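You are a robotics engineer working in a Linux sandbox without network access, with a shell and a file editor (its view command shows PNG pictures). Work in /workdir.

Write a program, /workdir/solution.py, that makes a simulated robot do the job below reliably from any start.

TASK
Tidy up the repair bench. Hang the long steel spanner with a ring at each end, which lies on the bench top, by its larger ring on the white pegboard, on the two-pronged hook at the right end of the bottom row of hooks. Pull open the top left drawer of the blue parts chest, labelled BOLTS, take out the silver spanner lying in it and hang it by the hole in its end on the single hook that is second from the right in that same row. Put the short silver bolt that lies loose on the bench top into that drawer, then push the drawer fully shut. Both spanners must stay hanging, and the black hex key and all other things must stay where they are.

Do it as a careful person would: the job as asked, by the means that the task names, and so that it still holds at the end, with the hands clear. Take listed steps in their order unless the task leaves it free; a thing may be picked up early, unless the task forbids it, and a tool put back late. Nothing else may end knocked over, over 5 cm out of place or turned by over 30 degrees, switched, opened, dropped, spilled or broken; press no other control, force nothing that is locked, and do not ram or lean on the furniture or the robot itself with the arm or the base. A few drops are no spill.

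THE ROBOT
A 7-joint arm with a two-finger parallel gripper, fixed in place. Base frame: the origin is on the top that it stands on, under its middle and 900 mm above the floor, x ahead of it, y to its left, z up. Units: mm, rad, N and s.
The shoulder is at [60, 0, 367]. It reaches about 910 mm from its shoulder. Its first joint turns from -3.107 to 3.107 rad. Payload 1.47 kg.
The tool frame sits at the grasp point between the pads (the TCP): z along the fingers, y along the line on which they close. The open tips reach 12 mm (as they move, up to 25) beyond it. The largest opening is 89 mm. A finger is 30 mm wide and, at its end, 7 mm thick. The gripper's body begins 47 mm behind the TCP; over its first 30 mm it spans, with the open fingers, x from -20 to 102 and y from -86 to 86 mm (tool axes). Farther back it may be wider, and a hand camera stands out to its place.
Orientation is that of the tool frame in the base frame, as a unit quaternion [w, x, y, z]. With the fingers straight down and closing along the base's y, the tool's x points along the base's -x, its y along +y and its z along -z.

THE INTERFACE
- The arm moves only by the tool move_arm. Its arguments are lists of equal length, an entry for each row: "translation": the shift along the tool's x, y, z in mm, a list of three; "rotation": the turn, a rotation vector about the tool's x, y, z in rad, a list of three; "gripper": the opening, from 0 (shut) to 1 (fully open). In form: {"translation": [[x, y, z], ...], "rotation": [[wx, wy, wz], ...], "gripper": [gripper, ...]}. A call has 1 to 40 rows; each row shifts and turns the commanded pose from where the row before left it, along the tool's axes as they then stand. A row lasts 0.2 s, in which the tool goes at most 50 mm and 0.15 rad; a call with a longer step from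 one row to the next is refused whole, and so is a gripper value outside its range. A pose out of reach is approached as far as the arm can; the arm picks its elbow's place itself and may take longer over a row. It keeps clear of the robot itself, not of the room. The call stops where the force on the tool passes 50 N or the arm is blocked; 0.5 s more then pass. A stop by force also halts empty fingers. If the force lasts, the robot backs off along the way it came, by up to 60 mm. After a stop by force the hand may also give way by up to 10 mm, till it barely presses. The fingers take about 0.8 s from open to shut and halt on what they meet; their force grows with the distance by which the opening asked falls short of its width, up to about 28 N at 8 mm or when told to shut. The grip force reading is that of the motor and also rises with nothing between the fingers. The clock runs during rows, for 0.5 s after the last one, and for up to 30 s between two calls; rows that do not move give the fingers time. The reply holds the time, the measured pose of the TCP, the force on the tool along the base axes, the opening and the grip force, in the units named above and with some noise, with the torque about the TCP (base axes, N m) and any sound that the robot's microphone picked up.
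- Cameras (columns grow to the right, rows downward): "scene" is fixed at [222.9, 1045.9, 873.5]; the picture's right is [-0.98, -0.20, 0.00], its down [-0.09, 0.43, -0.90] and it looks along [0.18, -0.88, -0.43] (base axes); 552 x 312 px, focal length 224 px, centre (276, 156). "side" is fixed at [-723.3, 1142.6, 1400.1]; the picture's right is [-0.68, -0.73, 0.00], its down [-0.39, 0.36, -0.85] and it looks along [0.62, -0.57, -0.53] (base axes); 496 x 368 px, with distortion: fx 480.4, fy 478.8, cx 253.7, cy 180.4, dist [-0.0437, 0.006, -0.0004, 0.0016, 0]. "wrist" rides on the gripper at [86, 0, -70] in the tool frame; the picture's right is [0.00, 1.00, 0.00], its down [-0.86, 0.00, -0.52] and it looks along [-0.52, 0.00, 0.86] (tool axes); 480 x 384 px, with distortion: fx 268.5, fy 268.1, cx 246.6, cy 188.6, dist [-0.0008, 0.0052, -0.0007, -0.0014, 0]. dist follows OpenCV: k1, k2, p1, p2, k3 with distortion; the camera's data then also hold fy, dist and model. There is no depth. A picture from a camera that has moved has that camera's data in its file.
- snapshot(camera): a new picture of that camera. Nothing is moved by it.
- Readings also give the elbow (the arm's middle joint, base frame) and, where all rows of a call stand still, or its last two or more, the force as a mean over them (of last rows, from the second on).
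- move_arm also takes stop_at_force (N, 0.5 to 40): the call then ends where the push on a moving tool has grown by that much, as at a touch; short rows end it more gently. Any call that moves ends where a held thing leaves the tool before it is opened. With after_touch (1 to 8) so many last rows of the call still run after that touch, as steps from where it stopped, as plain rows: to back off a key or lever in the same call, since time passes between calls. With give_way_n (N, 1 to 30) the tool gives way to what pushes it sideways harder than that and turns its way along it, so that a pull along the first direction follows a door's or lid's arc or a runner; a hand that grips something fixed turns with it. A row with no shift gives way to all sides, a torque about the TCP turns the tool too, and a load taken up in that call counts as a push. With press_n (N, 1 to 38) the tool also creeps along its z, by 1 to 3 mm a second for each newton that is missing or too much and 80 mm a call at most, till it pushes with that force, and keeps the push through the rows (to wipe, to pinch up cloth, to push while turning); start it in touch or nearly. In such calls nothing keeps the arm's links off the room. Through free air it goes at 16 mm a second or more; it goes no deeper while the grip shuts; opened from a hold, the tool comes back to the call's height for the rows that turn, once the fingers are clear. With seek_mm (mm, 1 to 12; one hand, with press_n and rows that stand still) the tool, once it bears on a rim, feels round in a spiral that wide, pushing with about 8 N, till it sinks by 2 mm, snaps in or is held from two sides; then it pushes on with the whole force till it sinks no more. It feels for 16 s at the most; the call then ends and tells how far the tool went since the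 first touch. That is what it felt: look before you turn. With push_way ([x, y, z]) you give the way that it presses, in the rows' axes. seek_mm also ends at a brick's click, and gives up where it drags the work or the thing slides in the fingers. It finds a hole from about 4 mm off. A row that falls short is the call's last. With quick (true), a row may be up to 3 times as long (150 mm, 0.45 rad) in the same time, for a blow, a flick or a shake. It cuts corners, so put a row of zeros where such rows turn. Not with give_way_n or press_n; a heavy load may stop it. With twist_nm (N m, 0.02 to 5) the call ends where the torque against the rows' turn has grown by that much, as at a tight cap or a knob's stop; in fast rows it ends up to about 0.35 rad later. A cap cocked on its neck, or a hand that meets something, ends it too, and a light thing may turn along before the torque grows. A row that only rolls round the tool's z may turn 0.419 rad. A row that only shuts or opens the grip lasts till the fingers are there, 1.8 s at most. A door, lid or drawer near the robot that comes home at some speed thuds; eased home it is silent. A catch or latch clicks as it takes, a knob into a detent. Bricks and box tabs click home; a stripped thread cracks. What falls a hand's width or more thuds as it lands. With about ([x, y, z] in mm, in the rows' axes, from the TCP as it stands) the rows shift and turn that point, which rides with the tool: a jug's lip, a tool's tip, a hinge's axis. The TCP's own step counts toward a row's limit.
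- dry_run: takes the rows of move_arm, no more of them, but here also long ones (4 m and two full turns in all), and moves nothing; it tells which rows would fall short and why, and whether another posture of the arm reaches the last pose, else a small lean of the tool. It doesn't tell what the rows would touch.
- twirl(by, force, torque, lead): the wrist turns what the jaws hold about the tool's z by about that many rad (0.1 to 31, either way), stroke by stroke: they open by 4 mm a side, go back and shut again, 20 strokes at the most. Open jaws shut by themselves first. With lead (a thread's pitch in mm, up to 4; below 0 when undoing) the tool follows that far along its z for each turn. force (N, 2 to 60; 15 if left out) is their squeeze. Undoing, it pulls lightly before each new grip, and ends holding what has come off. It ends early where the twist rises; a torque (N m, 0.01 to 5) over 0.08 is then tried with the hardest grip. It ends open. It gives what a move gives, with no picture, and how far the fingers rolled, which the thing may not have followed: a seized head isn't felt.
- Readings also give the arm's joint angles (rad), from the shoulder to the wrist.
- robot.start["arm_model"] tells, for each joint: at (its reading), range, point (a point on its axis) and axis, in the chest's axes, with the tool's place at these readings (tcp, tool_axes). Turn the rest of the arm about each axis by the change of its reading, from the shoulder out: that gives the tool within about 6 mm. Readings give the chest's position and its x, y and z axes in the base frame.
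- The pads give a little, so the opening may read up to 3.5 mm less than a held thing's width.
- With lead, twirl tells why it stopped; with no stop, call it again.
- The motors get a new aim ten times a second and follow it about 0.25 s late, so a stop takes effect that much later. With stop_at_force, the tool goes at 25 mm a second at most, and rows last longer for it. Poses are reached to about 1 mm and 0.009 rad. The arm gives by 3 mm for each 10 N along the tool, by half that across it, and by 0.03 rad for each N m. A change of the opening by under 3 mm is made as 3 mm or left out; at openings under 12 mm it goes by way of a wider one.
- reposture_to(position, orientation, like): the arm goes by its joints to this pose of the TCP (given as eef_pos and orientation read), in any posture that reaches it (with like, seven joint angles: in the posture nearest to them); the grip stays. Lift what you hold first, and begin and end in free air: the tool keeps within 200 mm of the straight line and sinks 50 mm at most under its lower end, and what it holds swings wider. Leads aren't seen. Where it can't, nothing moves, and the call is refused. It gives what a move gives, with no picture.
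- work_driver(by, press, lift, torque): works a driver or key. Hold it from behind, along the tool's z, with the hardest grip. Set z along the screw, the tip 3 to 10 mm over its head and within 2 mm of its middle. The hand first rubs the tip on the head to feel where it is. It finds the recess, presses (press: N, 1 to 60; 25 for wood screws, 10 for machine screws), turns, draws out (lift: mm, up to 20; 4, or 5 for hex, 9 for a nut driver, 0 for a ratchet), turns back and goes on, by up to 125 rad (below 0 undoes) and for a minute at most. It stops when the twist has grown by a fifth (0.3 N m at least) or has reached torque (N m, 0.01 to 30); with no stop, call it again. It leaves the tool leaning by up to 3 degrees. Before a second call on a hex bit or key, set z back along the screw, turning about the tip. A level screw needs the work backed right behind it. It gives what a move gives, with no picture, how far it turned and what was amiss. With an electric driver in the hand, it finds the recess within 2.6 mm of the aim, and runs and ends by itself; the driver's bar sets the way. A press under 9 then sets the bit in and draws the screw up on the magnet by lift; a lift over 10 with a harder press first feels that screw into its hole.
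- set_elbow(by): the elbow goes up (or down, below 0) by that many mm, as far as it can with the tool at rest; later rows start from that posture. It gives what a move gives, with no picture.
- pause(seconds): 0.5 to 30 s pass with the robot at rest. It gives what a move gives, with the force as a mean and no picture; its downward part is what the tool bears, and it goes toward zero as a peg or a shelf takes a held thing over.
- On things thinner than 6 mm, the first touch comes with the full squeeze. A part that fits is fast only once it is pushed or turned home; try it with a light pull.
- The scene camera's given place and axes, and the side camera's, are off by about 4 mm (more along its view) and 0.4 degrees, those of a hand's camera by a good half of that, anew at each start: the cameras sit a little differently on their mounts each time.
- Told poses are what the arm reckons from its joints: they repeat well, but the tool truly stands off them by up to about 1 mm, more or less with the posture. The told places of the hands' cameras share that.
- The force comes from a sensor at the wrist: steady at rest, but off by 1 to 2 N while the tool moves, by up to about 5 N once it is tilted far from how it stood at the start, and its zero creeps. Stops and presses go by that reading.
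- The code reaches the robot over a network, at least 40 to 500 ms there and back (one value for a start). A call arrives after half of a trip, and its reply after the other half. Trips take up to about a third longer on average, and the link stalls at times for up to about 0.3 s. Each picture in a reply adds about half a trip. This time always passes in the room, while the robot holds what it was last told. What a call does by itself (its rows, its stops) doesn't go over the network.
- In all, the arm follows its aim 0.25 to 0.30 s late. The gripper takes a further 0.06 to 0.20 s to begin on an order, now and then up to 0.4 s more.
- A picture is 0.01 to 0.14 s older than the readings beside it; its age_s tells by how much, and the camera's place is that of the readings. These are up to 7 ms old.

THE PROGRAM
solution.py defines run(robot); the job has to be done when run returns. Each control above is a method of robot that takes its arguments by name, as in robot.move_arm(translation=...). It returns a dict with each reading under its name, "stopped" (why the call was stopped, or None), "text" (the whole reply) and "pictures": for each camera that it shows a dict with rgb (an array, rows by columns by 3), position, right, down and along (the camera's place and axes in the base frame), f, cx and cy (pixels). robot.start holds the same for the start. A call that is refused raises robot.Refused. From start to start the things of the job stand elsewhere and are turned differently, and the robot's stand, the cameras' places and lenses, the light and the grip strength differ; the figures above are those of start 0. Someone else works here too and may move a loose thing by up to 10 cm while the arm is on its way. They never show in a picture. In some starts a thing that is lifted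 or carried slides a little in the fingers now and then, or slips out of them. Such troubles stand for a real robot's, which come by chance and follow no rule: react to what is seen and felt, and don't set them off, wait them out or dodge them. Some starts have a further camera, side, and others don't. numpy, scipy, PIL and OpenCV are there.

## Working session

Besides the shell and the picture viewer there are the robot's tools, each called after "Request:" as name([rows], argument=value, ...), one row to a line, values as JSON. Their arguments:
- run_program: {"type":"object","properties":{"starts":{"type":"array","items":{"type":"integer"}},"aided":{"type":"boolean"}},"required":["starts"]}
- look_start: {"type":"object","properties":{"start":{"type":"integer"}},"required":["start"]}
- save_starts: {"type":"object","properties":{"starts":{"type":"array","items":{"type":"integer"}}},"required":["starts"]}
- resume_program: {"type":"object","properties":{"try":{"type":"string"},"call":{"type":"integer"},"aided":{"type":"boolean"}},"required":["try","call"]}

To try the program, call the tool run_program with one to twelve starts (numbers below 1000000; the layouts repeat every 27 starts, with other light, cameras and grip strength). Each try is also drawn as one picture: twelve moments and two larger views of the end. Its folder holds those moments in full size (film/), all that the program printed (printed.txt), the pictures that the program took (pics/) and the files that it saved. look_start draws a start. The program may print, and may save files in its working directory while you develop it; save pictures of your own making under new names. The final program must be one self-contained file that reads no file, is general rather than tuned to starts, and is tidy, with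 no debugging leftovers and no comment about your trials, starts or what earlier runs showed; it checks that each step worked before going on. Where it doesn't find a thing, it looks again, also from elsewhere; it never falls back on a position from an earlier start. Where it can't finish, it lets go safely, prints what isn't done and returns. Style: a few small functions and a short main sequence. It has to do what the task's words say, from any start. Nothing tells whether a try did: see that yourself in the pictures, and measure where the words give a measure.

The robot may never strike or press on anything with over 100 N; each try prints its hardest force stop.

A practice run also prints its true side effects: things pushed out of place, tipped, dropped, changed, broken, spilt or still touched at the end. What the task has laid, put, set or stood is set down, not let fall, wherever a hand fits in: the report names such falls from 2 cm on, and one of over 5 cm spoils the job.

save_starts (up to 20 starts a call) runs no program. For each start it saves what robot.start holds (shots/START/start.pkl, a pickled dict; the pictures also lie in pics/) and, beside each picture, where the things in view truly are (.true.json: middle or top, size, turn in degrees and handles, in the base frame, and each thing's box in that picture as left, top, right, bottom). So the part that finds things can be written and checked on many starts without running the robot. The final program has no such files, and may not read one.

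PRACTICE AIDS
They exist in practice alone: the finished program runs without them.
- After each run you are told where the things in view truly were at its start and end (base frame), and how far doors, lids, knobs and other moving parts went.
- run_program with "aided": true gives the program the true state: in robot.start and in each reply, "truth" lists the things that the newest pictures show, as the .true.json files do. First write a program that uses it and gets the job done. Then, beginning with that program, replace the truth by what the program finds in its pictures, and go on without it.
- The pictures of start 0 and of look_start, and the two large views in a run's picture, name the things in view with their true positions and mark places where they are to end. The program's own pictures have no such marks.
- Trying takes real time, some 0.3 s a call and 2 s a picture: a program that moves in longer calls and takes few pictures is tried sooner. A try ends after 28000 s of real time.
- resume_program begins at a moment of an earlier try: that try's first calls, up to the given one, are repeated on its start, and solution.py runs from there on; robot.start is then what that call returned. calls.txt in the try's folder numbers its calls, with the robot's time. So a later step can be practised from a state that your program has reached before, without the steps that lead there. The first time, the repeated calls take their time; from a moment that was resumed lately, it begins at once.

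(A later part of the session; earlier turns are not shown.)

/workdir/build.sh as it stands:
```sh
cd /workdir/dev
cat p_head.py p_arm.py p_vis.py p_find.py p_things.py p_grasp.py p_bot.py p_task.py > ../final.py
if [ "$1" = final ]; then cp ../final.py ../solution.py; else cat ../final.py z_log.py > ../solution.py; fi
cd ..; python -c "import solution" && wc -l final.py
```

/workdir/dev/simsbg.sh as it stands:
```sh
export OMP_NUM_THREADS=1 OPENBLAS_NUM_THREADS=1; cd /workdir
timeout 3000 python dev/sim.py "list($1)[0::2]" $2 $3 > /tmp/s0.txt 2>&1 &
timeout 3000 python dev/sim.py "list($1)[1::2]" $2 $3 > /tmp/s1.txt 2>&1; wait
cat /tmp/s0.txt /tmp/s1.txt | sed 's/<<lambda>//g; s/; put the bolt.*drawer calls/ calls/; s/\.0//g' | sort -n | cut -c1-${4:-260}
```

```bash
cd /workdir && sed -n 480,950p final.py
```

```text
    def lying(self, point, yaw):
        """Its pose with its middle over that point of the ground."""
        return frame(point + self.rest * UP - self.middle[0] * heading(yaw), UP, heading(yaw))

    def outline(self, view, pose):
        """The pieces of the outline that the chest's top does not hide."""
        points = place(pose, self.pieces[:, 0])
        depth = (points + (view.eye - points) * (CHEST[2] - points[:, 2:]) / (view.eye[2] - points[:, 2:]))[:, 1]
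        return self.pieces[depth < -2] if in_drawer(pose) and (depth < -2).mean() > 0.3 else self.pieces

    def template(self, yaw, cell):
        """What the edges' directions and the share of bare metal are around the thing's middle."""
        half, turn = int(self.reach / cell) + 6, Rotation.from_rotvec(yaw * UP).as_matrix()[:2] / cell
        image = np.zeros((2 * half + 1, 2 * half + 1, 3), np.float32)
        ends = (self.pieces - self.middle) @ turn.T + half
        column, row = np.int32(np.round(ends.mean(1))).T
        np.add.at(image[..., :2], (row, column), doubled(ends[:, 1] - ends[:, 0]) / len(ends))
        loops = [np.int32(16 * ((loop - self.middle) @ turn.T + half)) for loop in self.loops]
        inside = cv2.fillPoly(np.zeros(image.shape[:2], np.uint8), loops, 1, shift=4)
        around = cv2.dilate(inside, np.ones((7, 7), np.uint8)) - inside
        image[..., 2] = inside / inside.sum() - around / around.sum()
        return image


class Bolt(Thing):
    """A bolt with a six-sided head, whose shank points the given way."""

    def __init__(self, way, rest, holds, loop, likeness):
        super().__init__("bolt", rest, holds, [loop], likeness=likeness)
        self.axes = frame((0, 0, 0), way, RIGHT + UP)

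    def outline(self, view, pose):
        """The edges of the head and of the shank that neither of them hides, and that do not point at the camera."""
        head = [HEXAGON, HEXAGON - 6.2 * UP] + [(corner, corner - 6.2 * UP) for corner in HEXAGON[1:]]
        pieces = np.concatenate([polyline(line, 2) for line in head + [circle(0, 4.2, 33.5)[::3]]]
                                + [rod_outline(view, pose @ self.axes, [(3.1 * UP, 33.5 * UP, 1)], 4.2)])
        sight = unit(place(np.linalg.inv(pose @ self.axes), view.eye))
        rays = pieces.mean(1)[:, None] + np.outer(range(1, 45), sight)
        across, height = rays[..., :2], rays[..., 2]
        in_head = (np.abs(height) < 3) & ((across @ unit(np.diff(HEXAGON, axis=0))[:, 1::-1].T).max(-1) < 8.5)
        in_shank = (height > 0) & (height < 33.4) & (np.linalg.norm(across, axis=-1) < 4)
        end_on = np.abs(unit(pieces[:, 1] - pieces[:, 0]) @ sight) > 0.8
        return place(self.axes, pieces[~(in_head | in_shank).any(1) & ~end_on])


HEXAGON = np.array([9.9 * heading(yaw) + 3.1 * UP for yaw in np.radians(range(0, 361, 60))])
RING_SPANNER = Thing("ring spanner", 3, [(80 + shift, 0, 12, -abs(shift) / 8) for shift in range(-42, 43, 14)], [
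    mirrored(circle(0, 18, 0, 0, 160), [(-17, 5.8, 2), (-144, 5.8, 2)], circle(-160, 17, 0, 22, 180)),
    circle(0, 12, 0), circle(-160, 11, 0)], rims=[mirrored(circle(0, radius, 0, 40, 140)) for radius in (18, 12)])
SILVER_SPANNER = Thing("silver spanner", 5, [(76 + shift, 0, 13, -abs(shift) / 8) for shift in range(-36, 37, 6)], [
    mirrored(circle(0, 10.6, 4, 0, 135), [(-10, 7.3, 2), (-20, 6.3, 2), (-40, 5.8, 2), (-70, 6.2, 2), (-100, 6.8, 2),
                                          (-120, 7.5, 2), (-133, 9, 2)], circle(-149, 14.8, 2, 42, 140)),
    circle(0, 7, 4)])
BOLT = Bolt((-1, 0, -0.1), 9, [(24, 0, 9, 0), (27, 0, 9, -3), (30, 0, 9, -8), (15, np.pi / 2, 37, -10)],
            mirrored([(3.2, 8.4, 3), (-3.2, 8.4, 3), (-3.2, 4.1, 0), (-33.5, 4.1, -4)]), 0.8)
STANDING_BOLT = Bolt(UP, 3.1, [(0, turn, 18, 0) for turn in np.radians((30, 90, 150))], HEXAGON, 0.5)


def clutter(view, thing, pose):
    """A function that tells for which share of some points the view shows something else lying on the bench."""
    outline = [np.int32(view.project(place(pose, thing.loops[0])))]
    free = cv2.polylines(cv2.fillPoly(1 - bare(view) * (not on_chest(pose)), outline, 1), outline, True, 1, 5)
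    return lambda ground, xs, ys: 1 - view.sample(free, place(ground, np.dstack(np.meshgrid(xs, ys, [0])))).mean()


def candidates(view, thing, surface, count):
    """The poses on a level surface (two opposite corners) that look most like the thing, with their scores."""
    cell, (low, high) = 2.0, np.array(surface, float)
    xs, ys = (np.arange(low[k] - 10, high[k] + 10, cell) for k in (0, 1))
    level = low[2] + thing.rest
    rgb = flat_map(view, view.rgb, level, xs, ys)
    seen = cv2.erode(flat_map(view, np.ones_like(view.rgb[..., 0]), level, xs, ys), np.ones((5, 5), np.uint8))
    metal = flat_map(view, bare(view), level, xs, ys)
    image = np.dstack([edge_field(rgb, 0.8) * seen[..., None], np.where(seen > 0.9, metal, 0.5)])
    best, yaws = np.full(seen.shape, -1.0), np.zeros(seen.shape)
    for yaw in np.linspace(0, 2 * np.pi, int(1.5 * thing.reach), endpoint=False):
        template = thing.template(yaw, cell)
        score = sum(cv2.filter2D(image[..., k], -1, template[..., k], borderType=cv2.BORDER_REPLICATE)
                    for k in range(3))
        margin = thing.reach * np.abs([np.cos(yaw), np.sin(yaw)]) - 4
        score[:, (xs < low[0] + margin[0]) | (xs > high[0] - margin[0])] = -1
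        score[(ys < low[1] + margin[1]) | (ys > high[1] - margin[1])] = -1
        yaws[score > best], best = yaw, np.maximum(best, score)
    rows, columns = np.nonzero(best == ndimage.maximum_filter(best, 15))
    found = []
    for k in np.argsort(-best[rows, columns])[:count]:
        row, column = rows[k], columns[k]
        found.append((thing.lying(np.array([xs[column], ys[row], low[2]]), yaws[row, column]), best[row, column]))
    return found


def fit_thing(view, thing, pose, near):
    """The pose, within about `near` mm of the given one, where the thing fits the picture best, and its score."""
    return refine([view], thing.outline, pose, (near, near, 0, 0, 0, min(0.3, 1.5 * near / thing.reach)), 600)


def either_way(view, thing, pose, near):
    """The fits of the thing both ways round, the likelier first."""
    def doubt(fit):
        colours = [view.sample(np.abs(warmth(view)), place(fit[0], [rim])).mean() for rim in thing.rims]
        return -np.diff(colours).sum() - 0.2 * fit[1]

    turned = pose @ frame(2 * thing.middle, UP, -RIGHT)
    starts = [pose] if thing is STANDING_BOLT else [pose, turned]
    return sorted((fit_thing(view, thing, start, near) for start in starts), key=doubt)


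def shows_smaller_ring(view, pose):
    """Whether a close view shows the ring spanner's smaller ring where its larger one should be."""
    def ring(*radii):
        return np.concatenate([polyline(circle(0, radius, 0, -150, 150), 2) for radius in radii])

    fits = [refine([view], lambda *_: ring(*radii), pose, (3, 2, 0, 0, 0, 0), 300)
            for radii in ((11.4, 17), (12.6, 18.4))]
    centre = max(fits, key=lambda fit: fit[1])[0]
    small_hole, large_rim = (view.fit(place(centre, ring(radius))[None], 0).mean() for radius in (11.3, 18.5))
    return small_hole > large_rim


# ---------------------------------------------------------------- grasps

# A way to straddle a thing, close on its `width` and go `onward`. A stroke closes only so far, on its way to an `end`.
Grip = collections.namedtuple("Grip", "merit tool opening width end onward", defaults=(None, None, ()))

# A thing that is out of reach is dragged toward an open place. The hand's roll and lean for that, in degrees.
OPEN_BENCH, OPEN_CHEST_TOP = np.array([-30, -220, 0]), np.array([110, 45, CHEST[2]])
DRAG_SLANTS = (0, 20), (0, 35), (90, 35), (-90, 35), (180, 35), (180, 50)
COMPASS = np.array([heading(yaw) for yaw in np.radians(range(0, 360, 45))])

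# A spanner that lies flat can only be nipped with the finger tips. To be held firmly, it is laid with its ring so far
# out over an edge, and taken again so far from its ring.
OVERHANG, DEEP_HOLD = 61, 38

# A point on an edge, the way out over it, the height at which a spanner is brought, and the hand's way to free air.
Edge = collections.namedtuple("Edge", "point outward height away")
CHEST_EDGE = Edge((0, 25, CHEST[2]), -RIGHT, 10, (-130, -100, 60))
BENCH_EDGES = [Edge((x, BENCH[0][1] - 4, 0), -IN, height, (0, 140, 60))
               for x in range(-210, 211, 15) for height in (35, 140)]


def tip_depth(opening):
    """How far the finger tips reach beyond the TCP: they swing out as they close."""
    return np.sqrt(55 ** 2 - (opening / 2 - 9) ** 2) - 30


@functools.cache
def hand_points(opening):
    """Points along the outer edges of the fingers, their links, the gripper's body and the camera."""
    y, tip, swing = opening / 2, tip_depth(opening), np.arcsin((opening / 2 - 9) / 55) + 0.463
    knuckle = 35 + 55.5 * np.sin(swing), 55.5 * np.cos(swing) - 91
    lines = [[(15, y, tip), (15, y + 7, tip), (15, y + 7, tip - 36), (15, y, tip - 60)],
             [(7, y + 14, tip - 10), (7, y + 16, tip - 41), (7, y + 34, tip - 59),
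              (7, *knuckle), (7, 50, knuckle[1] - 24)]]
    lines += [np.multiply(line, (-1, 1, 1)) for line in lines]
    lines += [[(-20, 0, -47), (-20, 43, -47), (-14, 50, -50), (20, 50, -50), (27, 43, -47), (27, 0, -47)],
              [(-20, 45, -47), (-27, 45, -110)], [(27, 45, -47), (32, 45, -110)],
              [(-30, 20, -83), (-56, 20, -83), (-56, 20, -120)],
              [(40, 6, -120), (74, 14, -78), (97, 14, -63), (110, 14, -84)]]
    side = np.concatenate([polyline(line, 6)[:, 0] for line in lines] + [[line[-1] for line in lines]])
    return np.r_[side, side * [1, -1, 1]]


def pinch(point, yaw, lean, opening):
    """The tool pose that has the finger tips just over the ground on both sides of a point on it.

    The tool's x points to `yaw`, and the hand leans by `lean` toward its camera.
    """
    way, slope = heading(yaw), np.tan(abs(lean))
    tool = frame(point + UP, -UP * np.cos(lean) - way * np.sin(lean), way)
    corner = np.copysign(15, lean), 0, tip_depth(opening)
    ahead = np.copysign(min(30, 5 / (slope + 1e-9)) - 5 * slope, lean) / 2
    return moved(tool, way * ahead - tool[:3, :3] @ corner)


def backed(tool, distance):
    return moved(tool, -distance * tool[:3, 2])


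def gaps(poses, points, boxes):
    """For each pose, how far the points that ride with it keep from the boxes."""
    poses = np.float32(poses)
    points = np.float32(points) @ poses[:, :3, :3].transpose(0, 2, 1) + poses[:, None, :3, 3]
    return box_distance(points, np.float32(boxes)).min(1)


def path_gap(poses, points, boxes):
    return gaps([p for a, b in zip(poses, poses[1:]) for p in between(a, b, 7, 0.07)], points, boxes).min()


def roomy(grips, boxes, least, count):
    """The best of the grips that leave the hand room to come in along its axis."""
    kept = []
    for grip in sorted(grips, key=lambda grip: -grip.merit):
        if len(kept) >= count and grip.merit + 10 < kept[count - 1].merit:
            break
        if gaps([grip.tool], hand_points(grip.opening), boxes)[0] > least:
            gap = path_gap([backed(grip.tool, 100), grip.tool], hand_points(grip.opening), boxes)
            if gap > least:
                kept = sorted(kept + [grip._replace(merit=grip.merit + min(gap, 10))], key=lambda grip: -grip.merit)
    return kept[:count]


def pinches(thing, pose, spares, leans):
    """Grips at the thing's holds, but none in which the pads could catch on a wider part of it."""
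    def snags(grip):
        x, y, z = place(np.linalg.inv(grip.tool) @ pose, thing.loops[0]).T
        return ((np.abs(x) < 19.5) & (np.abs(y) > grip.width / 2 + 3) & (z < tip_depth(grip.width) + 4.5)).any()

    ways = itertools.product(thing.holds, yaw_of(pose) + np.array([0, np.pi]), spares, np.radians(leans))
    grips = [Grip(merit + 0.2 * spare - 20 * abs(lean),
                  pinch(thing.under(pose, along), yaw + turn, lean, width + spare), width + spare, width)
             for (along, turn, width, merit), yaw, spare, lean in ways]
    return [grip for grip in grips if not snags(grip)]


def drags(thing, pose, shift):
    """Strokes that press on a thing with the lowest edge of the shut finger tips, and draw it along."""
    options = []
    for along, way, (roll, lean) in itertools.product((0, -0.4, 0.4), COMPASS, np.radians(DRAG_SLANTS)):
        top = place(pose, thing.middle + (along * thing.reach, 0, 2))
        tool = frame(top, -UP * np.cos(lean) - way * np.sin(lean), way) @ frame((0, 0, 0), UP, heading(roll))
        tool = moved(tool, -tool[:3, :3] @ (heading(-roll) * (15, 7, 0) + tip_depth(0) * UP))
        options.append(Grip(5 * way @ unit(shift) - 15 * abs(along) - 5 * lean - 80, tool, 0, 0, moved(tool, shift)))
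    return options


def way_into_open(thing, pose, cluttered, boxes):
    """The shift that brings a thing nearer to the open middle of the top it lies on, and not onto anything else."""
    ground = frame(thing.under(pose, -thing.middle[0]), UP, pose[:3, 0])
    goal = (OPEN_CHEST_TOP if on_chest(pose) else OPEN_BENCH) - ground[:3, 3]
    along, across = np.arange(-1, 1, 0.03) * thing.reach, np.arange(-20, 21, 3)

    def cost(shift):
        path = [moved(pose, shift / 4), moved(pose, shift)]
        crossed = sum(cluttered(moved(ground, shift * share), along, across) for share in (0.4, 0.7, 1, 1.2))
        return np.linalg.norm(goal - shift) + 300 * crossed + 5 * max(0, 10 - path_gap(path, thing.loops[0], boxes))

    return min([*35 * COMPASS, *70 * COMPASS], key=cost)


def open_grips(thing, pose, cluttered, origin, boxes):
    """Grips on a thing that lies in the open and, for want of those, drags; all clear of what is beside it."""
    def clear(grips):
        for grip in grips:
            ground = place(grip.tool, (0, 0, tip_depth(grip.opening))) * (1, 1, 0) + thing.under(pose, 0) * UP
            beside = cluttered(frame(ground, UP, grip.tool[:3, 0]), np.arange(-18, 19, 2),
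                               np.outer((1, -1), np.arange(-6, 12) + grip.opening / 2))
            gap = path_gap(origin @ [backed(grip.tool, 100), grip.tool], hand_points(grip.opening), STAND)
            if gap > 2 and box_distance(ground - 10 * UP, ROOM) < -7:
                yield grip._replace(merit=grip.merit - 200 * beside - max(0, 25 - gap) / 2)

    grips = [grip for lean in range(-36, 37, 12)
             for grip in roomy(clear(pinches(thing, pose, (20, 10), [lean])), boxes, 3, 6)]
    return grips + roomy(clear(drags(thing, pose, way_into_open(thing, pose, cluttered, boxes))), boxes, 3, 40)


def twists(thing, pose):
    """Strokes that straddle a spanner slantwise and close part way, which turns it onto the drawer's diagonal."""
    yaw, options = yaw_of(pose), []
    for opening, lean in itertools.product((40, 52, 64, 76, 88), np.radians(range(-40, 41, 4))):
        slope, angles = np.tan(abs(lean)) + 1e-9, np.radians(np.arange(75))
        passage = opening * np.cos(angles) - min(30, 8 / slope + 8 * slope) * np.sin(angles)
        skew = angles[passage > thing.width + 9].max()
        for turn, flip, offset in itertools.product((skew, -skew), (0, np.pi), (14, 20, 26)):
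            ring, way = heading(yaw + turn), yaw + turn + flip
            spare = np.arcsin(abs(ring[1])) - 0.82
            narrow = round((thing.width + 30 * np.sin(spare)) / np.cos(spare) + 3.5)
            offset = -offset * np.sign(ring[1])
            if spare > 0 and narrow < opening:
                first = pinch(thing.under(pose, -thing.middle[0] - offset), way, lean, opening)
                last = pinch(DRAWER_MOUTH + (offset * ring[0], 4, 0), way, 0, narrow)
                merit = -6 * abs(lean) - 0.2 * abs(abs(offset) - 20)
                options.append(Grip(merit - 30, first, opening, narrow, last))
    return options


def drawer_grips(thing, pose):
    """Grips on a spanner in the drawer and, for want of those, strokes that move it to a better place."""
    strokes, depth = twists(thing, pose), place(pose, thing.middle)[1] - DRAWER_MOUTH[1]
    if depth > 10:
        strokes += drags(thing, pose, -depth * IN)
    return (roomy(pinches(thing, pose, [13], range(-24, 25, 4)), DRAWER_WALLS, 4.5, 16)
            + (roomy(strokes, DRAWER_WALLS, 4.5, 6) or roomy(strokes, DRAWER_WALLS, 2, 6)))


def sweep(first, stroke):
    """The poses of a stroke, which keep the finger tips level while the fingers close. Shut ones press down."""
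    poses = between(first, stroke.end, apart(first, stroke.end) / 24, 0.03)
    tips = [place(pose, hand_points(round(opening)))[:, 2].min()
            for pose, opening in zip([first] + poses, np.linspace(stroke.opening, stroke.width, len(poses) + 1))]
    return [moved(pose, UP * (tips[0] - tip + (0.5 if stroke.width else -4))) for pose, tip in zip(poses, tips[1:])]


def way_out_of_drawer(thing, held, tool):
    """Tool poses that lift the held thing and turn it across the drawer, under the opening."""
    yaw = yaw_of(tool @ held)
    across = np.pi * np.round(yaw / np.pi)
    body, paths = place(held, thing.loops[0]), []
    for slant, lift, share in itertools.product((0.2, 0.35), (8, 20, 32), (0, 0.15, 0.35)):
        way = heading(across + np.clip(yaw - across, -slant, slant))
        last = frame(DRAWER_MOUTH + 50 * UP - thing.middle[0] * way, UP, way) @ np.linalg.inv(held)
        lifted = moved(tool, lift * UP + share * (last - tool)[:3, 3] * [1, 1, 0])
        paths.append([tool, lifted, last, moved(last, 45 * UP)])
    return max(paths, key=lambda path: min(path_gap(path, hand_points(thing.width), DRAWER_WALLS) - 3,
                                           path_gap(path, body, DRAWER_WALLS)))[:-1]


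def hovering(thing, pose, edge):
    """Poses that take a spanner low over a top till it is just over the edge. It is turned where it cannot fall off."""
    last = frame(edge.point + OVERHANG * edge.outward + (thing.rest + 7) * UP, UP, edge.outward)
    inside = moved(last, -85 * edge.outward)
    turned = moved(inside, (edge.height - 7) * UP)
    lifted = moved(pose, UP * (turned - pose)[2, 3])
    return [lifted, moved(lifted, place(turned, thing.middle) - place(lifted, thing.middle)), turned, inside, last]


def free_edge(thing, pose, cluttered, origin):
    """The place on the bench's edge to which a spanner is best brought."""
    def cost(edge):
        path, body = hovering(thing, pose, edge), thing.loops[0]
        gap = min(path_gap(path, body, ON_BENCH), path_gap(origin @ path, body, STAND))
        beside = cluttered(moved(np.eye(4), edge.point), np.arange(-36, 37, 3), np.arange(15, 220, 3))
        return abs(edge.point[0] - OPEN_BENCH[0]) + edge.height + 4000 * beside + 20 * max(0, 25 - gap)

    return min(BENCH_EDGES, key=cost)


def way_to_edge(thing, held, tool, edge):
    """The tool poses that take the held spanner to the edge, and then two that take the hand to free air."""
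    path = way_out_of_drawer(thing, held, tool) if in_drawer(tool @ held) else [tool]
    path = path[1:] + list(hovering(thing, path[-1] @ held, edge) @ np.linalg.inv(held))
    return path + [backed(path[-1], 35), moved(backed(path[-1], 35), edge.away)]


def deep_grip(pose, edge, lean):
    """Tool poses that bring the middle of the pads from free air to a spanner's end that stands out over the edge."""
    way = pose[:3, 0]
    tool = backed(frame(place(pose, (-DEEP_HOLD, 0, 0)), -UP * np.cos(lean) - way * np.sin(lean), way), 7)
    above = moved(backed(tool, 35), 20 * UP - 15 * edge.outward)
    return [moved(above, edge.away), above, backed(tool, 35), tool]


# ---------------------------------------------------------------- the robot

class Bot:
    """The robot, moved in the frame of the chest, with what it knows of the drawer and of the thing in its hand."""

    def __init__(self, robot):
        self.robot, self.arm, self.origin = robot, Arm(robot.start), np.eye(4)
        self.drawer, self.way_out = 0, []
        self.thing = self.taken = self.held = None  # what the hand holds, and its pose in the hand at first and now
        self.read(robot.start)
        self.asked, fingers = self.opening, finger_outline(self.opening)
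        view = View(robot.start["pictures"]["wrist"], self.tool)
        self.lens = -refine([view], lambda *_: fingers, np.eye(4), (8, 6, 8, 0, 0, 0.01))[0][:3, 3]

    @property
    def pose(self):
        return np.linalg.inv(self.origin) @ self.tool

    @property
    def boxes(self):
        return ROOM + [OPEN_DRAWER] * bool(self.drawer > 10)

    def read(self, reply):
        """Take in a reply, and tell whether its call ran to the end."""
        self.tool = np.eye(4)
        self.tool[:3] = np.c_[Rotation.from_quat(np.roll(reply["orientation"], -1)).as_matrix(), reply["eef_pos"]]
        self.joints, self.opening = np.array(reply["joint angles"]), reply["opening"]
        if self.thing and self.opening < 4:
            lost, self.thing = self.thing, None
            raise Failed(f"the {lost.name} slipped out of the fingers")
        return not reply.get("stopped")

    def picture(self):
        """A picture of the hand's camera, whose place is corrected by where the fingers show in it."""
        picture = dict(self.robot.snapshot(camera="wrist")["pictures"]["wrist"])
        picture["position"] = picture["position"] + self.tool[:3, :3] @ self.lens
        return picture

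    def view(self):
        return View(self.picture(), self.origin)

    def grip(self, opening):
        self.asked = opening
        self.read(self.robot.move_arm(translation=[[0, 0, 0]], rotation=[[0, 0, 0]], gripper=[min(opening / 89, 1)]))

    def release(self, opening):
        self.thing = None
        self.grip(opening)

    def move(self, *poses, step=45, force=None, opening=None):
        """Go through the poses in rows of `step` mm, but only up to a touch of `force`. Tell whether none came."""
        path = [self.pose]
        for pose in poses:
            path += between(path[-1], pose, step, min(0.14, step / 50))
        rows = [np.linalg.inv(a) @ b for a, b in zip(path, path[1:] + path[-1:])]
        openings = np.interp(np.arange(len(rows)), (-1, len(rows) - 2), (self.asked, opening or self.asked))
        self.asked = openings[-1]
        for k in range(0, len(rows), 40):
            part = np.array(rows[k:k + 40])
            if not self.read(self.robot.move_arm(translation=part[:, :3, 3].tolist(),
                                                 rotation=Rotation.from_matrix(part[:, :3, :3]).as_rotvec().tolist(),
                                                 gripper=np.minimum(openings[k:k + 40] / 89, 1).tolist(),
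                                                 **({"stop_at_force": force} if force else {}))):
                return False
        return True

    def go(self, *poses, **how):
        """A move that has to arrive."""
        if not self.move(*poses, **how) or apart(self.pose, poses[-1]) > 6:
            raise Failed("the hand did not get where it should")

    def touch(self, pose, way, force):
        """Feel along `way` for something that is expected at the pose, and tell how far beyond it that was."""
        if self.move(moved(pose, -7 * way), step=15, force=8) and self.move(moved(pose, 9 * way), step=1, force=force):
            raise Failed("the hand felt nothing where it should")
        return (self.pose - pose)[:3, 3] @ way

    def back_out(self, gently=True):
        """Return to free air, from wherever on the way out the hand is."""
        if self.way_out:
            nearest = np.argmin([apart(pose, self.pose) for pose in self.way_out])
            self.go(*self.way_out[nearest:], step=25, force=15 if gently else None)
        self.way_out = []

    def travel(self, options, merits=0, boxes=None):
        """Go to the first pose of one option, in a posture that reaches its other poses too, and return its number.

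        `boxes` are what the arm has to keep clear of at those poses, if that is not all that stands there now.
        """
        self.back_out()
        room, hand, merits = (np.linalg.inv(self.origin), self.boxes), HAND_BALLS, np.zeros(len(options)) + merits
        ahead, options = (room[0], boxes or self.boxes), [self.origin @ np.array(poses) for poses in options]
        if self.thing:
            along = np.outer(np.linspace(0, 2, 5), self.thing.middle)
            hand = np.r_[hand, np.c_[place(self.held, along), np.full(5, 22)]]
        for margin in (35, 30, 24, 16):
            goals = ((score + merit, number, posture) for number, (poses, merit) in enumerate(zip(options, merits))
                     for score, posture in self.arm.postures(poses, self.joints, ahead, hand))
            goals = sorted(itertools.islice(goals, 30), key=lambda goal: -goal[0])
            if not goals:
                break
            best = (-np.inf, None, None)
            for score, number, posture in goals[:8]:
                path = score > best[0] and self.arm.route(self.joints, posture, room, hand, margin)
                if path:
                    detour = length(path) - length([path[0], path[-1]])
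                    best = max(best, (score - 12 * detour, number, path), key=lambda choice: choice[0])
            _, number, path = best
            if path:
                poses = options[number]
                if self.follow(path, poses[0], room, hand) and self.arm.prospect(self.joints[None], poses, ahead) > 5:
                    return number
                merits[number] -= 20
        raise Failed("the arm found no way")

    def follow(self, path, last, room, hand):
        """Take the joints along a path that ends at the tool pose `last`; tell whether they kept to it.

        Where the elbow does not follow by itself, the arm is told its posture. Plain rows do the rest, if safe.
        """
        stages = [q for a, b in zip(path, path[1:]) for q in self.arm.stages(a, b)]
        for posture in stages:
            tools, by_itself = self.arm.forward(np.linspace(self.joints, posture, 6)[1:])[0], self.joints[None]
            if posture is stages[-1]:
                tools[-1] = last
            for tool in tools:
                by_itself = np.r_[by_itself, self.arm.inverse(tool, by_itself[-1:], 5)[0]]
            free, clearance = None, self.arm.clearance(by_itself, room, hand)
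```

```bash
cd /workdir && sed -n 950,1410p final.py
```

```text
            free, clearance = None, self.arm.clearance(by_itself, room, hand)
            if np.abs(by_itself[-1] - posture).max() > 0.06 and self.arm.elbow_height(posture[None]) > -30:
                turn = np.roll(Rotation.from_matrix(tools[-1, :3, :3]).as_quat(), 1)
                with contextlib.suppress(self.robot.Refused):
                    free = self.read(self.robot.reposture_to(position=tools[-1, :3, 3].tolist(),
                                                             orientation=turn.tolist(), like=posture.tolist()))
            if free is None and clearance.min() > min(5, clearance[0] - 4):
                free = self.move(*np.linalg.inv(self.origin) @ tools, step=35)
            if not free or apart(self.tool, tools[-1]) > 8 or np.abs(self.joints - posture).max() > 0.3:
                return False
        return True


# ---------------------------------------------------------------- finding, taking and setting down

# Places to look from: the point looked at, the camera's distance, and the surface that is searched.
OVER_BENCH = [((-113, -150, 0), 480, BENCH_TOP), ((-60, -260, 0), 380, BENCH_TOP), ((-60, -70, 0), 380, BENCH_TOP),
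              ((-400, -130, 0), 480, BENCH_TOP), ((220, -170, 0), 420, BENCH_TOP)]
OVER_CHEST = [((150, 50, 358), 300, CHEST_TOP)]
OVER_DRAWER = [((104, -75, 278), 260, DRAWER_FLOOR), ((104, -45, 278), 290, DRAWER_FLOOR)]


def look_at(bot, point, distance):
    """Bring the hand's camera over a point, with the fingers out of its way."""
    tools = [frame(point, 0.36 * way - UP, way) for way in COMPASS]
    bot.travel([[moved(tool, -tool[:3, :3] @ ((86, 0, -70) + distance * unit((-0.38, 0, 0.92))))] for tool in tools])
    if not bot.thing and bot.opening < 80:
        bot.grip(89)


def find_bench(bot):
    """Set the robot's frame to that of the parts chest."""
    pictures = list(bot.robot.start["pictures"].values())

    def fit(origin, spread, trials):
        views = [View(picture, np.eye(4)) for picture in pictures]
        bot.origin, score = refine(views, chest_outline, origin, spread, trials)
        return score > 0.22

    for _ in range(3):
        if fit(locate_bench(pictures), (150, 45, 0, 0, 0, 0.13), 8000):
            bot.go(moved(bot.pose, IN * min(0, -60 - bot.pose[1, 3])))
            look_at(bot, *OVER_BENCH[0][:2])
            pictures.append(bot.picture())
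            if fit(bot.origin, (25, 25, 0, 0, 0, 0.07), 3000):
                return
        else:
            bot.move(moved(bot.pose, 30 * bot.pose[:3, 0]), force=5)
            pictures.append(bot.picture())
    raise Failed("the bench and the parts chest were not found")


def search(bot, things, lookouts, misses=()):
    """The first of the things that shows, where it lies, and a view of it. A closer look showed nothing at `misses`."""
    for thing, (point, distance, surface) in itertools.product(things, lookouts):
        with contextlib.suppress(Failed):
            look_at(bot, point, distance)
        view = bot.view()
        for rough, likeness in candidates(view, thing, surface, 12 if surface is BENCH_TOP else 4):
            sight = np.linspace(place(rough, thing.middle), view.eye, 100)
            if surface is BENCH_TOP and (likeness < thing.likeness or box_distance(sight, bot.boxes[1:]).min() < -5):
                continue
            for pose, score in either_way(view, thing, rough, 7):
                if score - 0.15 * sum(apart(pose, miss) < 15 for miss in misses) > 0.45:
                    return thing, pose, view
    raise Failed(f"the {thing.name} was not found")


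def head_for(bot, grips):
    """Bring the hand over the best of the grips that the arm can carry out, and return that one."""
    grips = sorted(grips, key=lambda grip: -grip.merit)
    return grips[bot.travel([[backed(g.tool, 130), g.tool, *g.onward] for g in grips], [3 * g.merit for g in grips])]


def see_again(view, thing, pose, near):
    pose, score = fit_thing(view, thing, pose, near)
    if score < 0.35:
        raise Failed(f"the {thing.name} does not show where it was")
    return pose


def straddle(bot, thing, pose, grip):
    """Bring the open fingers down beside the thing, looking on the way."""
    offset, view = np.linalg.inv(pose) @ grip.tool, bot.view()
    seen, score = either_way(view, thing, pose, 6)[0] if grip.end is None else fit_thing(view, thing, pose, 6)
    if score < 0.45 or seen[:3, 0] @ pose[:3, 0] < 0:
        raise Failed(f"the {thing.name} does not lie as it seemed to")
    bot.way_out = [backed(seen @ offset, 130)]
    bot.grip(grip.opening)
    bot.go(backed(seen @ offset, 110), backed(seen @ offset, 35), step=15, force=8)
    tool = (see_again(bot.view(), thing, seen, 4) if grip.end is None else seen) @ offset
    if bot.touch(tool, tool[:3, 2], 4) < -4:
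        raise Failed(f"a finger landed on something beside the {thing.name}")
    bot.move(moved(bot.pose, 0.9 * UP))


def close_on(bot, thing, width, held):
    opening = bot.asked
    bot.grip(0)
    if abs(bot.opening - width) > 4.5:
        bot.grip(opening)
        raise Failed(f"the fingers missed the {thing.name}")
    bot.thing, bot.held, bot.taken = thing, held, held


def plan_grips(bot, thing, pose, view, tried):
    """The ways to take the thing, best far from the tool poses `tried`, and the edge to which a spanner is to go."""
    cluttered, boxes = clutter(view, thing, pose), WALLS if on_chest(pose) else bot.boxes[1:]
    edge = CHEST_EDGE if bot.drawer > 10 or on_chest(pose) else free_edge(thing, pose, cluttered, bot.origin)
    grips = []
    for grip in drawer_grips(thing, pose) if in_drawer(pose) else open_grips(thing, pose, cluttered, bot.origin, boxes):
        merit = grip.merit - sum(max(0, 30 - np.linalg.norm((grip.tool - tool)[:2, 3])) for tool in tried)
        if grip.end is None and not in_drawer(pose):
            grips.append(grip._replace(merit=merit - 35))
        if grip.end is not None or not isinstance(thing, Bolt):
            onward = (way_to_edge(thing, np.linalg.inv(grip.tool) @ pose, grip.tool, edge) if grip.end is None
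                      else [grip.end, backed(grip.end, 130)])
            path, hand = np.array([grip.tool, *onward]), hand_points(grip.width)
            if in_drawer(pose) or min(path_gap(path, hand, boxes), path_gap(bot.origin @ path, hand, STAND)) > 2:
                grips.append(grip._replace(merit=merit, onward=onward))
    return grips, edge


def pick_up(bot, things, lookouts):
    """Find one of the things and take it by its sides. A bolt in the drawer is left there; a drawer in the way is shut.

    Return the edge for a spanner, and whether the arm can go straight on to it.
    """
    misses, tried = [], []
    for _ in range(8):
        thing, pose, view = search(bot, things, lookouts, misses)
        if in_drawer(pose) and isinstance(thing, Bolt):
            return None
        grips, edge = plan_grips(bot, thing, pose, view, tried)
        try:
            grip = head_for(bot, grips)
            tried.append(grip.tool)
            straddle(bot, thing, pose, grip)
        except Failed as trouble:
            print(f"Trouble: {trouble}")
            misses.append(pose)
        else:
            if grip.end is None:
                close_on(bot, thing, grip.width, np.linalg.inv(grip.tool) @ pose)
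                return edge, bool(grip.onward)
            bot.move(*sweep(bot.pose, grip), force=10 if grip.width else 20, opening=grip.width)
            bot.way_out = [backed(bot.pose, 130)]
            if grip.width:
                bot.grip(bot.opening + 5)
        bot.back_out()
        under_drawer = bot.drawer > 10 and box_distance(place(pose, thing.middle) + KNOB * UP, [OPEN_DRAWER]) < 60
        if under_drawer and len(misses) > 1:
            slide_drawer(bot, 0)
            misses = []
    raise Failed(f"the {thing.name} could not be taken")


def let_down(bot, tool):
    """Lower what the hand holds till it rests, at about that tool pose, and let it go."""
    if bot.touch(tool, tool[:3, 2], 4) < -30:
        raise Failed(f"the {bot.thing.name} met something on its way down")
    bot.release(bot.opening + 12)


def lay_at_edge(bot, edge, straight):
    """Lay the spanner down with its ring end standing out over the edge, and return its pose."""
    if not straight:
        first, *rest = way_to_edge(bot.thing, bot.held, bot.pose, edge)[-5:]
        bot.travel([[moved(first, 80 * UP), first, *rest]])
    *path, above, away = way_to_edge(bot.thing, bot.held, bot.pose, edge)
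    bot.way_out = []
    bot.go(*path, step=25)
    tool = moved(path[-1], -7 * UP)
    pose, bot.way_out = tool @ bot.held, [above, away]
    let_down(bot, tool)
    return pose


def take_deeply(bot, thing, pose, edge, wanted):
    """Take the end that stands out over the edge with the whole pads, leaning about as `wanted`."""
    leans = wanted + np.array([0, 0.1, -0.1, 0.2, 0.4])
    lean = leans[bot.travel([deep_grip(pose, edge, lean) for lean in leans], -300 * np.abs(leans - wanted))]
    away, above, *_ = deep_grip(pose, edge, lean)
    bot.way_out = [above, away]
    bot.go(above, step=25, opening=thing.width + 14)
    view = bot.view()
    pose = see_again(view, thing, pose, 5)
    if thing is RING_SPANNER and shows_smaller_ring(view, pose):
        raise Failed("the ring spanner lies with its smaller ring outward")
    *_, near, tool = deep_grip(pose, edge, lean)
    if not (bot.move(near, step=15, force=8) and bot.move(tool, step=3, force=4)) and apart(bot.pose, tool) > 8:
        raise Failed(f"a finger landed on something beside the {thing.name}")
    close_on(bot, thing, thing.width, np.linalg.inv(bot.pose) @ pose)
    bot.back_out(gently=False)


def set_down(bot, spots, boxes):
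    """Lay what the hand holds at one of the spots (a point and a yaw), and return its pose."""
    grips = [Grip(0, bot.thing.lying(*spot) @ np.linalg.inv(bot.held), round(bot.opening) + 12) for spot in spots]
    tool = head_for(bot, roomy(grips, boxes, 3, 12)).tool
    bot.way_out = [backed(tool, 130)]
    let_down(bot, tool)
    bot.back_out()
    return tool @ bot.held


# ---------------------------------------------------------------- hanging

def upright(position, pitch=0, swing=0, tilt=0):
    """A spanner with its ring at the top. The ring's axis is raised by `pitch`; the shank is swung to the right round
    that axis and then lowered by `tilt`."""
    pose = frame(position, UP * np.sin(pitch) - IN * np.cos(pitch), UP)
    pose[:3, :3] = pose[:3, :3] @ Rotation.from_euler("ZY", (swing, -tilt)).as_matrix()
    return pose


def threading(hook, bend, side, swing, tilt):
    """The poses that take a ring down over the tip of the prong on that side, round its bend and along it."""
    bend, steep, swing = bend + 1.25 * side * hook.spread * RIGHT, np.arctan2(TIP[2], -TIP[1]), side * swing
    return [upright(bend + 1.7 * TIP, steep, swing, tilt), upright(bend + 0.5 * TIP, steep, swing, tilt),
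            upright(bend + (0, 0.7, 1.2), 0.6, swing), upright(bend + 5 * PRONG, 0.3, swing),
            upright(bend + 6 * PRONG, 0.25), upright(bend + hook.depth * PRONG, 0.06)]


def stations(hook, side, swing, aside):
    """A pose low in front of the pegboard, then the poses that show the hook on both sides of the ring."""
    middle = upright(hook.bend + TIP - 55 * IN, 0, side * swing)
    return [upright(hook.bend - (side * aside, 120, 240), 1.1, side * swing)] + [
        middle @ moved(np.eye(4), (15, way * (50 + hook.spread), 0)) for way in (side, -side)]


def carrying(bot, poses, step):
    """The tool poses that take the held spanner through the poses, in steps of `step` mm at its ring."""
    poses = [bot.pose @ bot.held, *poses]
    return [pose @ np.linalg.inv(bot.held) for a, b in zip(poses, poses[1:]) for pose in between(a, b, step, step / 70)]


def see_hold(bot):
    """See how the spanner sits in the fingers, in which it may have slid or tipped; return that view."""
    picture, fits = bot.picture(), []
    along = bot.taken[0, 3] * RIGHT
    pieces, between_pads = bot.thing.pieces + along, bot.taken @ moved(np.eye(4), -along)
    for sunk, tipped, doubt in ((1, 0.03, 0), (12, 0.03, 0.15), (1, 0.9, 0.17)):
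        pose, score = refine([View(picture, bot.tool)], lambda *_: pieces[pieces[:, 0, 0] > 16], between_pads,
                             (10, 1.5, sunk, 0.04, tipped, 0.04))
        fits.append((score - doubt, pose @ moved(np.eye(4), along)))
    score, held = max(fits, key=lambda fit: fit[0])
    if score < 0.35:
        raise Failed(f"the {bot.thing.name} does not show in the fingers as it should")
    bot.held = held
    return View(picture, bot.origin)


def see_hook(views, hook, bend, near):
    spread = (near, near, min(near, 6), 0, 0, 0.02)
    pose, score = refine(views, functools.partial(hook_outline, hook=hook), moved(np.eye(4), bend), spread, 3000)
    if score < 0.33:
        raise Failed("the hook does not show")
    return pose[:3, 3]


def aim_at_hook(bot, hook):
    """Look at the hook and the held ring from both sides, then from over the tip; return the ring's way onto it."""
    side = np.sign(np.linalg.inv(bot.origin)[0, 3] - hook.bend[0])
    ways = itertools.product((0, 0.5, 0.95, -0.5), hook.tilts, (0, 150))
    ways = sorted(ways, key=lambda way: abs(way[0]) + 10 * way[1])
    options = [stations(hook, side, swing, aside) + threading(hook, hook.bend, side, swing, tilt)
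               for swing, tilt, aside in ways]
    merits = [-10 * abs(swing) - 100 * tilt for swing, tilt, _ in ways]
    *way, aside = ways[bot.travel(options @ np.linalg.inv(bot.held), merits)]
    views = []
    for station in stations(hook, side, way[0], aside)[1:]:
        bot.go(station @ np.linalg.inv(bot.held), step=20)
        views.append(see_hold(bot))
    bend = see_hook(views, hook, hook.bend, 14)
    over = threading(hook, bend, side, *way)[0]
    bot.way_out = carrying(bot, [moved(over, -40 * IN)], 8)[::-1]
    bot.go(*carrying(bot, [moved(over, -40 * IN), over], 8))
    views.append(see_hold(bot))
    return threading(hook, see_hook(views, hook, bend, 3), side, *way)


def thread(bot, poses, force):
    path = carrying(bot, poses, 2)
    bot.way_out = path[::-1] + bot.way_out
    if not bot.move(*path, force=force) or apart(bot.pose, path[-1]) > 4:
        raise Failed(f"the {bot.thing.name} caught on the hook")


def lower_onto_hook(bot, thing, poses):
    """Thread the ring on, lower it till the hook bears it, and let it go. A touch on the prong tells its height."""
    bend = poses[1][:3, 3] - 0.5 * TIP
    down = [moved(poses[1], -share * TIP) for share in np.arange(0, 1.5, 0.02)]
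    resting = down[np.argmax(gaps(down, circle(0, thing.hole, -thing.rest), [(bend, bend + 30 * IN)]) < ROD)]
    thread(bot, [poses[0], moved(resting, 7 * unit(TIP))], 4)
    bot.touch(resting @ np.linalg.inv(bot.held), -unit(TIP), 2.5)
    bot.held = np.linalg.inv(bot.pose) @ resting
    thread(bot, poses[2:], 7)
    if bot.move(moved(bot.pose, -UP * (thing.hole + 4)), step=1, force=3):
        raise Failed(f"the hook does not bear the {thing.name}")
    bot.release(36)


def hangs(bot, thing, ring, tool):
    """Whether the spanner shows, from one of a few places in front of that tool pose, on the prong that has `ring`."""
    for side in (0, 40, -40):
        bot.go(moved(tool, (side, -110, 0)), opening=89)
        expected = upright(ring - UP * (thing.hole - 2))
        if refine([bot.view()], lambda *_: thing.pieces, expected, (6, 6, 30, 0.25, 0.1, 0.1), 3000)[1] > 0.35:
            return True
    return False


def take_spanner(bot, thing, hook, lookouts):
    """Get a firm hold on a spanner. For a far hook the hand leans back more, which gains reach."""
    edge, straight = pick_up(bot, [thing], lookouts)
    try:
        pose = lay_at_edge(bot, edge, straight)
    except Failed:
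        recover(bot, afresh=True)
        raise
    far = np.linalg.norm(place(bot.origin, hook.bend) - bot.arm.points[0]) > 680
    take_deeply(bot, thing, pose, edge, -0.62 if far else -0.42)


def hang(bot, thing, hook, lookouts):
    if not bot.thing:
        take_spanner(bot, thing, hook, lookouts)
    poses = aim_at_hook(bot, hook)
    try:
        lower_onto_hook(bot, thing, poses)
    except Failed as trouble:
        if bot.thing:
            raise
        print(f"Trouble: {trouble}")
    bot.way_out = [moved(bot.pose, -60 * IN)]
    bot.back_out()
    if not hangs(bot, thing, poses[-1][:3, 3], poses[-1] @ np.linalg.inv(bot.held)):
        raise Failed(f"the {thing.name} does not show on its hook")


# ---------------------------------------------------------------- the drawer

def knob_grip(out):
    """The tool pose that holds the knob, slantwise from above, when the drawer is so far out."""
    return frame(KNOB + (0, -8.5 - out, 6), IN * np.sin(0.7) - UP * np.cos(0.7), -IN)


def see_drawer(bot):
    """See how far the drawer is out. The first look, while it is still shut, also gives the chest's place closely."""
    start, half_out = bot.pose, moved(np.eye(4), -TRAVEL / 2 * IN)
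    for side in (0, -40, 40):
        bot.go(moved(start, side * RIGHT), opening=89)
        picture = bot.picture()
        if not bot.drawer:
            view = View(picture, np.eye(4))
            origin, score = refine([view], corner_outline, bot.origin, (12, 12, 3, 0, 0, 0.006), 3000)
            bot.origin = origin if score > 0.5 else bot.origin
        pose, score = refine([View(picture, bot.origin)], drawer_outline, half_out, (5, TRAVEL / 2, 0, 0, 0, 0), 3000)
        if score > 0.48:
            bot.drawer = -pose[1, 3]
            return
    raise Failed("the drawer's front does not show")


def slide_drawer(bot, goal):
    """Take the knob, and pull or push the drawer to the end of its travel."""
    first, last = knob_grip(bot.drawer), knob_grip(goal)
    bot.travel([[backed(first, 100), first, last, backed(last, 100)]], boxes=ROOM)
    see_drawer(bot)
    grip, way = knob_grip(bot.drawer), -IN if goal else IN
    bot.go(backed(grip, 100), step=15, force=8, opening=45)
    bot.way_out = [backed(grip, 100)]
    bot.move(grip, step=10, force=8)
    bot.grip(0)
    end, home = moved(bot.pose, (bot.drawer - goal) * IN), False
    for beyond, step, force in ((-8, 15, 38), (14, 1, 12), (14, 1, 25), (14, 1, 38)):
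        if abs(bot.opening - KNOB_WIDTH) < 4 and not home:
            stopped = not bot.move(moved(end, beyond * way), step=step, force=force)
            bot.drawer = goal + (end - bot.pose)[1, 3]
            home = stopped and (bot.pose - end)[:3, 3] @ way > -3
    bot.way_out = [backed(bot.pose, 100)]
    bot.grip(45)
    bot.back_out()
    see_drawer(bot)
    if not home or abs(bot.drawer - goal) > 5:
        raise Failed(f"the drawer is {bot.drawer:.0f} mm out")


def stow_bolt(bot):
    """Lay the bolt in the open drawer, and see that it lies there."""
    if bot.drawer < TRAVEL - 10:
        put_aside(bot)
        slide_drawer(bot, TRAVEL)
    if not bot.thing:
        pick_up(bot, [BOLT, STANDING_BOLT], OVER_BENCH + OVER_DRAWER + OVER_CHEST)
    if bot.drawer < TRAVEL - 10:
        raise Failed("the drawer had to be shut to get at the bolt")
    if bot.thing:
        bolt, points = bot.thing, DRAWER_MOUTH + np.outer((0, -12, 12), IN)
        pose = set_down(bot, itertools.product(points, np.radians(range(0, 360, 30))), DRAWER_WALLS)
        look_at(bot, *OVER_DRAWER[0][:2])
        if fit_thing(bot.view(), bolt, pose, 8)[1] < 0.3:
            search(bot, [BOLT, STANDING_BOLT], OVER_DRAWER)


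# ---------------------------------------------------------------- the job

def put_aside(bot):
    """Lay what the hand holds, if anything, on the widest bare patch of the bench."""
    if not bot.thing:
        return
    look_at(bot, *OVER_BENCH[0][:2])
    view, xs, ys = bot.view(), np.arange(-400, 200, 4.0), np.arange(-380, 60, 4.0)
    rgb = flat_map(view, cv2.GaussianBlur(view.rgb, (0, 0), 1), 0, xs, ys)
    tint, points = rgb / (rgb.sum(-1, keepdims=True) + 30), np.dstack(np.meshgrid(xs, ys, [0]))
    wood = np.abs(tint - np.median(tint[tint[..., 0] > 0.4], axis=0)).sum(-1) < 0.1
    free = np.pad(wood & (box_distance(points + KNOB * UP, bot.boxes) > 0), 1)
    point = points.reshape(-1, 3)[ndimage.distance_transform_edt(free)[1:-1, 1:-1].argmax()]
    set_down(bot, [(point, yaw) for yaw in np.radians(range(0, 360, 30))], bot.boxes[1:])


def recover(bot, afresh):
    """Get back to free air, without the thing if that holds the hand back; to begin `afresh`, also empty the hand."""
    with contextlib.suppress(Failed, bot.robot.Refused):
        try:
            bot.back_out()
        except Failed:
            bot.way_out = []
            bot.release(bot.opening + 12)
            bot.move(backed(bot.pose, 100), step=25, force=15)
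        if afresh:
            put_aside(bot)


def persist(bot, step):
    """Try a step several times, now and then with a new grip; tell whether it worked."""
    for attempt in range(1, 19):
        try:
            step()
            return True
        except (Failed, bot.robot.Refused) as trouble:
            print(f"Trouble: {trouble}")
        recover(bot, afresh=attempt % 3 == 0)
    return False


def run(robot):
    bot = Bot(robot)
    steps = {"find the bench": lambda: find_bench(bot),
             "hang the ring spanner": lambda: hang(bot, RING_SPANNER, DOUBLE_HOOK, OVER_BENCH + OVER_CHEST),
             "open the drawer": lambda: slide_drawer(bot, TRAVEL),
             "hang the silver spanner": lambda: hang(bot, SILVER_SPANNER, SINGLE_HOOK,
                                                     OVER_DRAWER + OVER_CHEST + OVER_BENCH),
             "put the bolt into the drawer": lambda: stow_bolt(bot),
             "shut the drawer": lambda: slide_drawer(bot, 0)}
    for number, step in enumerate(steps.values()):
        if not persist(bot, step):
            print("Not done: " + "; ".join(list(steps)[number:]))
            return
    print("The bench is tidy.")
```

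```bash
cd /workdir && time sh dev/simsbg.sh 'range(27)' 1 1 200
```

```text
Still running in the background as job /tmp/bash_jobs.1000/9a8426cf7be2 (pid 14608).
```

```bash
cat /tmp/bash_jobs.1000/9a8426cf7be2/stdout; cat /tmp/bash_jobs.1000/9a8426cf7be2/stderr
```

```text
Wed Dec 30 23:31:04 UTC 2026
0 1 base [419, -230] OK calls 154 rep 28 t 325 cpu 44 clr (13, 'box 8 ball 8', 'move<go<lay_at_edge<take_spanner') {'r': -256, 's': -75, 'b': -280}
1 1 base [-331, -281] OK calls 132 rep 28 t 288 cpu 48 clr (18, 'box 6 ball 17', 'move<go<back_out<take_deeply') {'r': -256, 's': -127, 'b': -86}
2 1 base [-532, -181] OK calls 142 rep 24 t 293 cpu 41 clr (18, 'box 6 ball 17', 'move<take_deeply<take_spanner<hang') {'r': -250, 's': -75, 'b': -322}
3 1 base [419, -231] OK calls 169 rep 34 t 349 cpu 60 clr (18, 'box 6 ball 17', 'move<take_deeply<take_spanner<hang') {'r': -256, 's': -75, 'b': -257}
4 1 base [-331, -280] OK calls 217 rep 34 t 429 cpu 91 clr (18, 'box 6 ball 17', 'move<take_deeply<take_spanner<hang') {'r': -256, 's': -89, 'b': -323}
5 1 base [419, -230] OK calls 146 rep 25 t 305 cpu 44 clr (18, 'box 6 ball 17', 'move<take_deeply<take_spanner<hang') {'r': -256, 's': -75, 'b': -288}
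6 1 base [419, -230] OK calls 173 rep 28 t 363 cpu 68 clr (18, 'box 6 ball 17', 'move<take_deeply<take_spanner<hang') {'r': -256, 's': -75, 'b': -225}
7 1 base [419, -230] OK calls 202 rep 35 t 425 cpu 92 clr (18, 'box 6 ball 17', 'move<take_deeply<take_spanner<hang') {'r': -256, 's': -81, 'b': -272}
8 1 base [419, -230] OK calls 166 rep 32 t 350 cpu 48 clr (18, 'box 6 ball 17', 'move<take_deeply<take_spanner<hang') {'r': -256, 's': -82, 'b': -147}
9 1 base [-331, -281] OK calls 188 rep 44 t 386 cpu 96 clr (18, 'box 6 ball 17', 'move<take_deeply<take_spanner<hang') {'r': -256, 's': -171, 'b': -89} dragx3
10 1 base [419, -231] OK calls 165 rep 30 t 342 cpu 53 clr (18, 'box 6 ball 17', 'move<take_deeply<take_spanner<hang') {'r': -256, 's': -75, 'b': -157} dragx1
11 1 base [-331, -281] OK calls 177 rep 46 t 358 cpu 49 clr (18, 'box 6 ball 17', 'move<take_deeply<take_spanner<hang') {'r': -256, 's': -98, 'b': -317}
12 1 base [-331, -280] OK calls 143 rep 26 t 303 cpu 47 clr (18, 'box 6 ball 17', 'move<go<back_out<take_deeply') {'r': -256, 's': -94, 'b': -100}
13 1 base [419, -230] OK calls 250 rep 50 t 509 cpu 84 clr (16, 'box 8 ball 8', 'move<go<lay_at_edge<take_spanner') {'r': -256, 's': -81, 'b': -187}
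14 1 base [-331, -280] OK calls 141 rep 31 t 296 cpu 49 clr (18, 'box 6 ball 17', 'move<go<back_out<take_deeply') {'r': -256, 's': -98, 'b': -241}
15 1 base [-331, -281] OK calls 284 rep 53 t 570 cpu 136 clr (18, 'box 6 ball 17', 'move<go<back_out<take_deeply') {'r': -256, 's': -76, 'b': -264} dragx4
16 1 base [419, -231] OK calls 165 rep 31 t 353 cpu 48 clr (18, 'box 6 ball 17', 'move<take_deeply<take_spanner<hang') {'r': -256, 's': -75, 'b': -309} dragx1
17 1 base [-331, -280] OK calls 207 rep 47 t 437 cpu 88 clr (18, 'box 6 ball 17', 'move<go<back_out<take_deeply') {'r': -304, 's': -101, 'b': -112}
18 1 base [419, -230] OK calls 156 rep 37 t 329 cpu 44 clr (18, 'box 6 ball 17', 'move<take_deeply<take_spanner<hang') {'r': -256, 's': -75, 'b': -279}
19 1 base [-331, -280] OK calls 152 rep 30 t 319 cpu 56 clr (18, 'box 6 ball 17', 'move<go<back_out<take_deeply') {'r': -256, 's': -90, 'b': -112}
20 1 base [419, -231] OK calls 200 rep 38 t 404 cpu 62 clr (10, 'box 8 ball 8', 'move<go<lay_at_edge<take_spanner') {'r': -256, 's': -75, 'b': -302}
21 1 base [-331, -280] OK calls 116 rep 23 t 249 cpu 38 clr (18, 'box 6 ball 17', 'move<go<back_out<take_deeply') {'r': -256, 's': -102, 'b': -165}
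22 1 base [-331, -281] OK calls 130 rep 31 t 279 cpu 33 clr (18, 'box 6 ball 17', 'move<take_deeply<take_spanner<hang') {'r': -256, 's': -97, 'b': -318}
23 1 base [419, -230] OK calls 190 rep 49 t 384 cpu 59 clr (13, 'box 6 ball 13', 'move<go<back_out<travel') {'r': -256, 's': -75, 'b': -150}
24 1 base [-331, -280] OK calls 142 rep 29 t 297 cpu 45 clr (18, 'box 6 ball 17', 'move<go<back_out<take_deeply') {'r': -256, 's': -96, 'b': -257}
25 1 base [419, -231] OK calls 146 rep 34 t 305 cpu 37 clr (18, 'box 6 ball 17', 'move<take_deeply<take_spanner<hang') {'r': -256, 's': -75, 'b': -155}
26 1 base [-331, -280] OK calls 145 rep 29 t 302 cpu 52 clr (18, 'box 6 ball 17', 'move<take_deeply<take_spanner<hang') {'r': -256, 's': -90, 'b': -186}
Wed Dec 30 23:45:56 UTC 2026

real	14m52.052s
user	26m42.951s
sys	0m6.880s
```

```bash
cd /workdir && sh build.sh final && cmp final.py solution.py && python -m py_compile solution.py && awk 'length>120' solution.py | wc -l && mkdir -p dev/bak037 && cp dev/p_*.py final.py dev/bak037/
```

```text
1410 final.py
0
```

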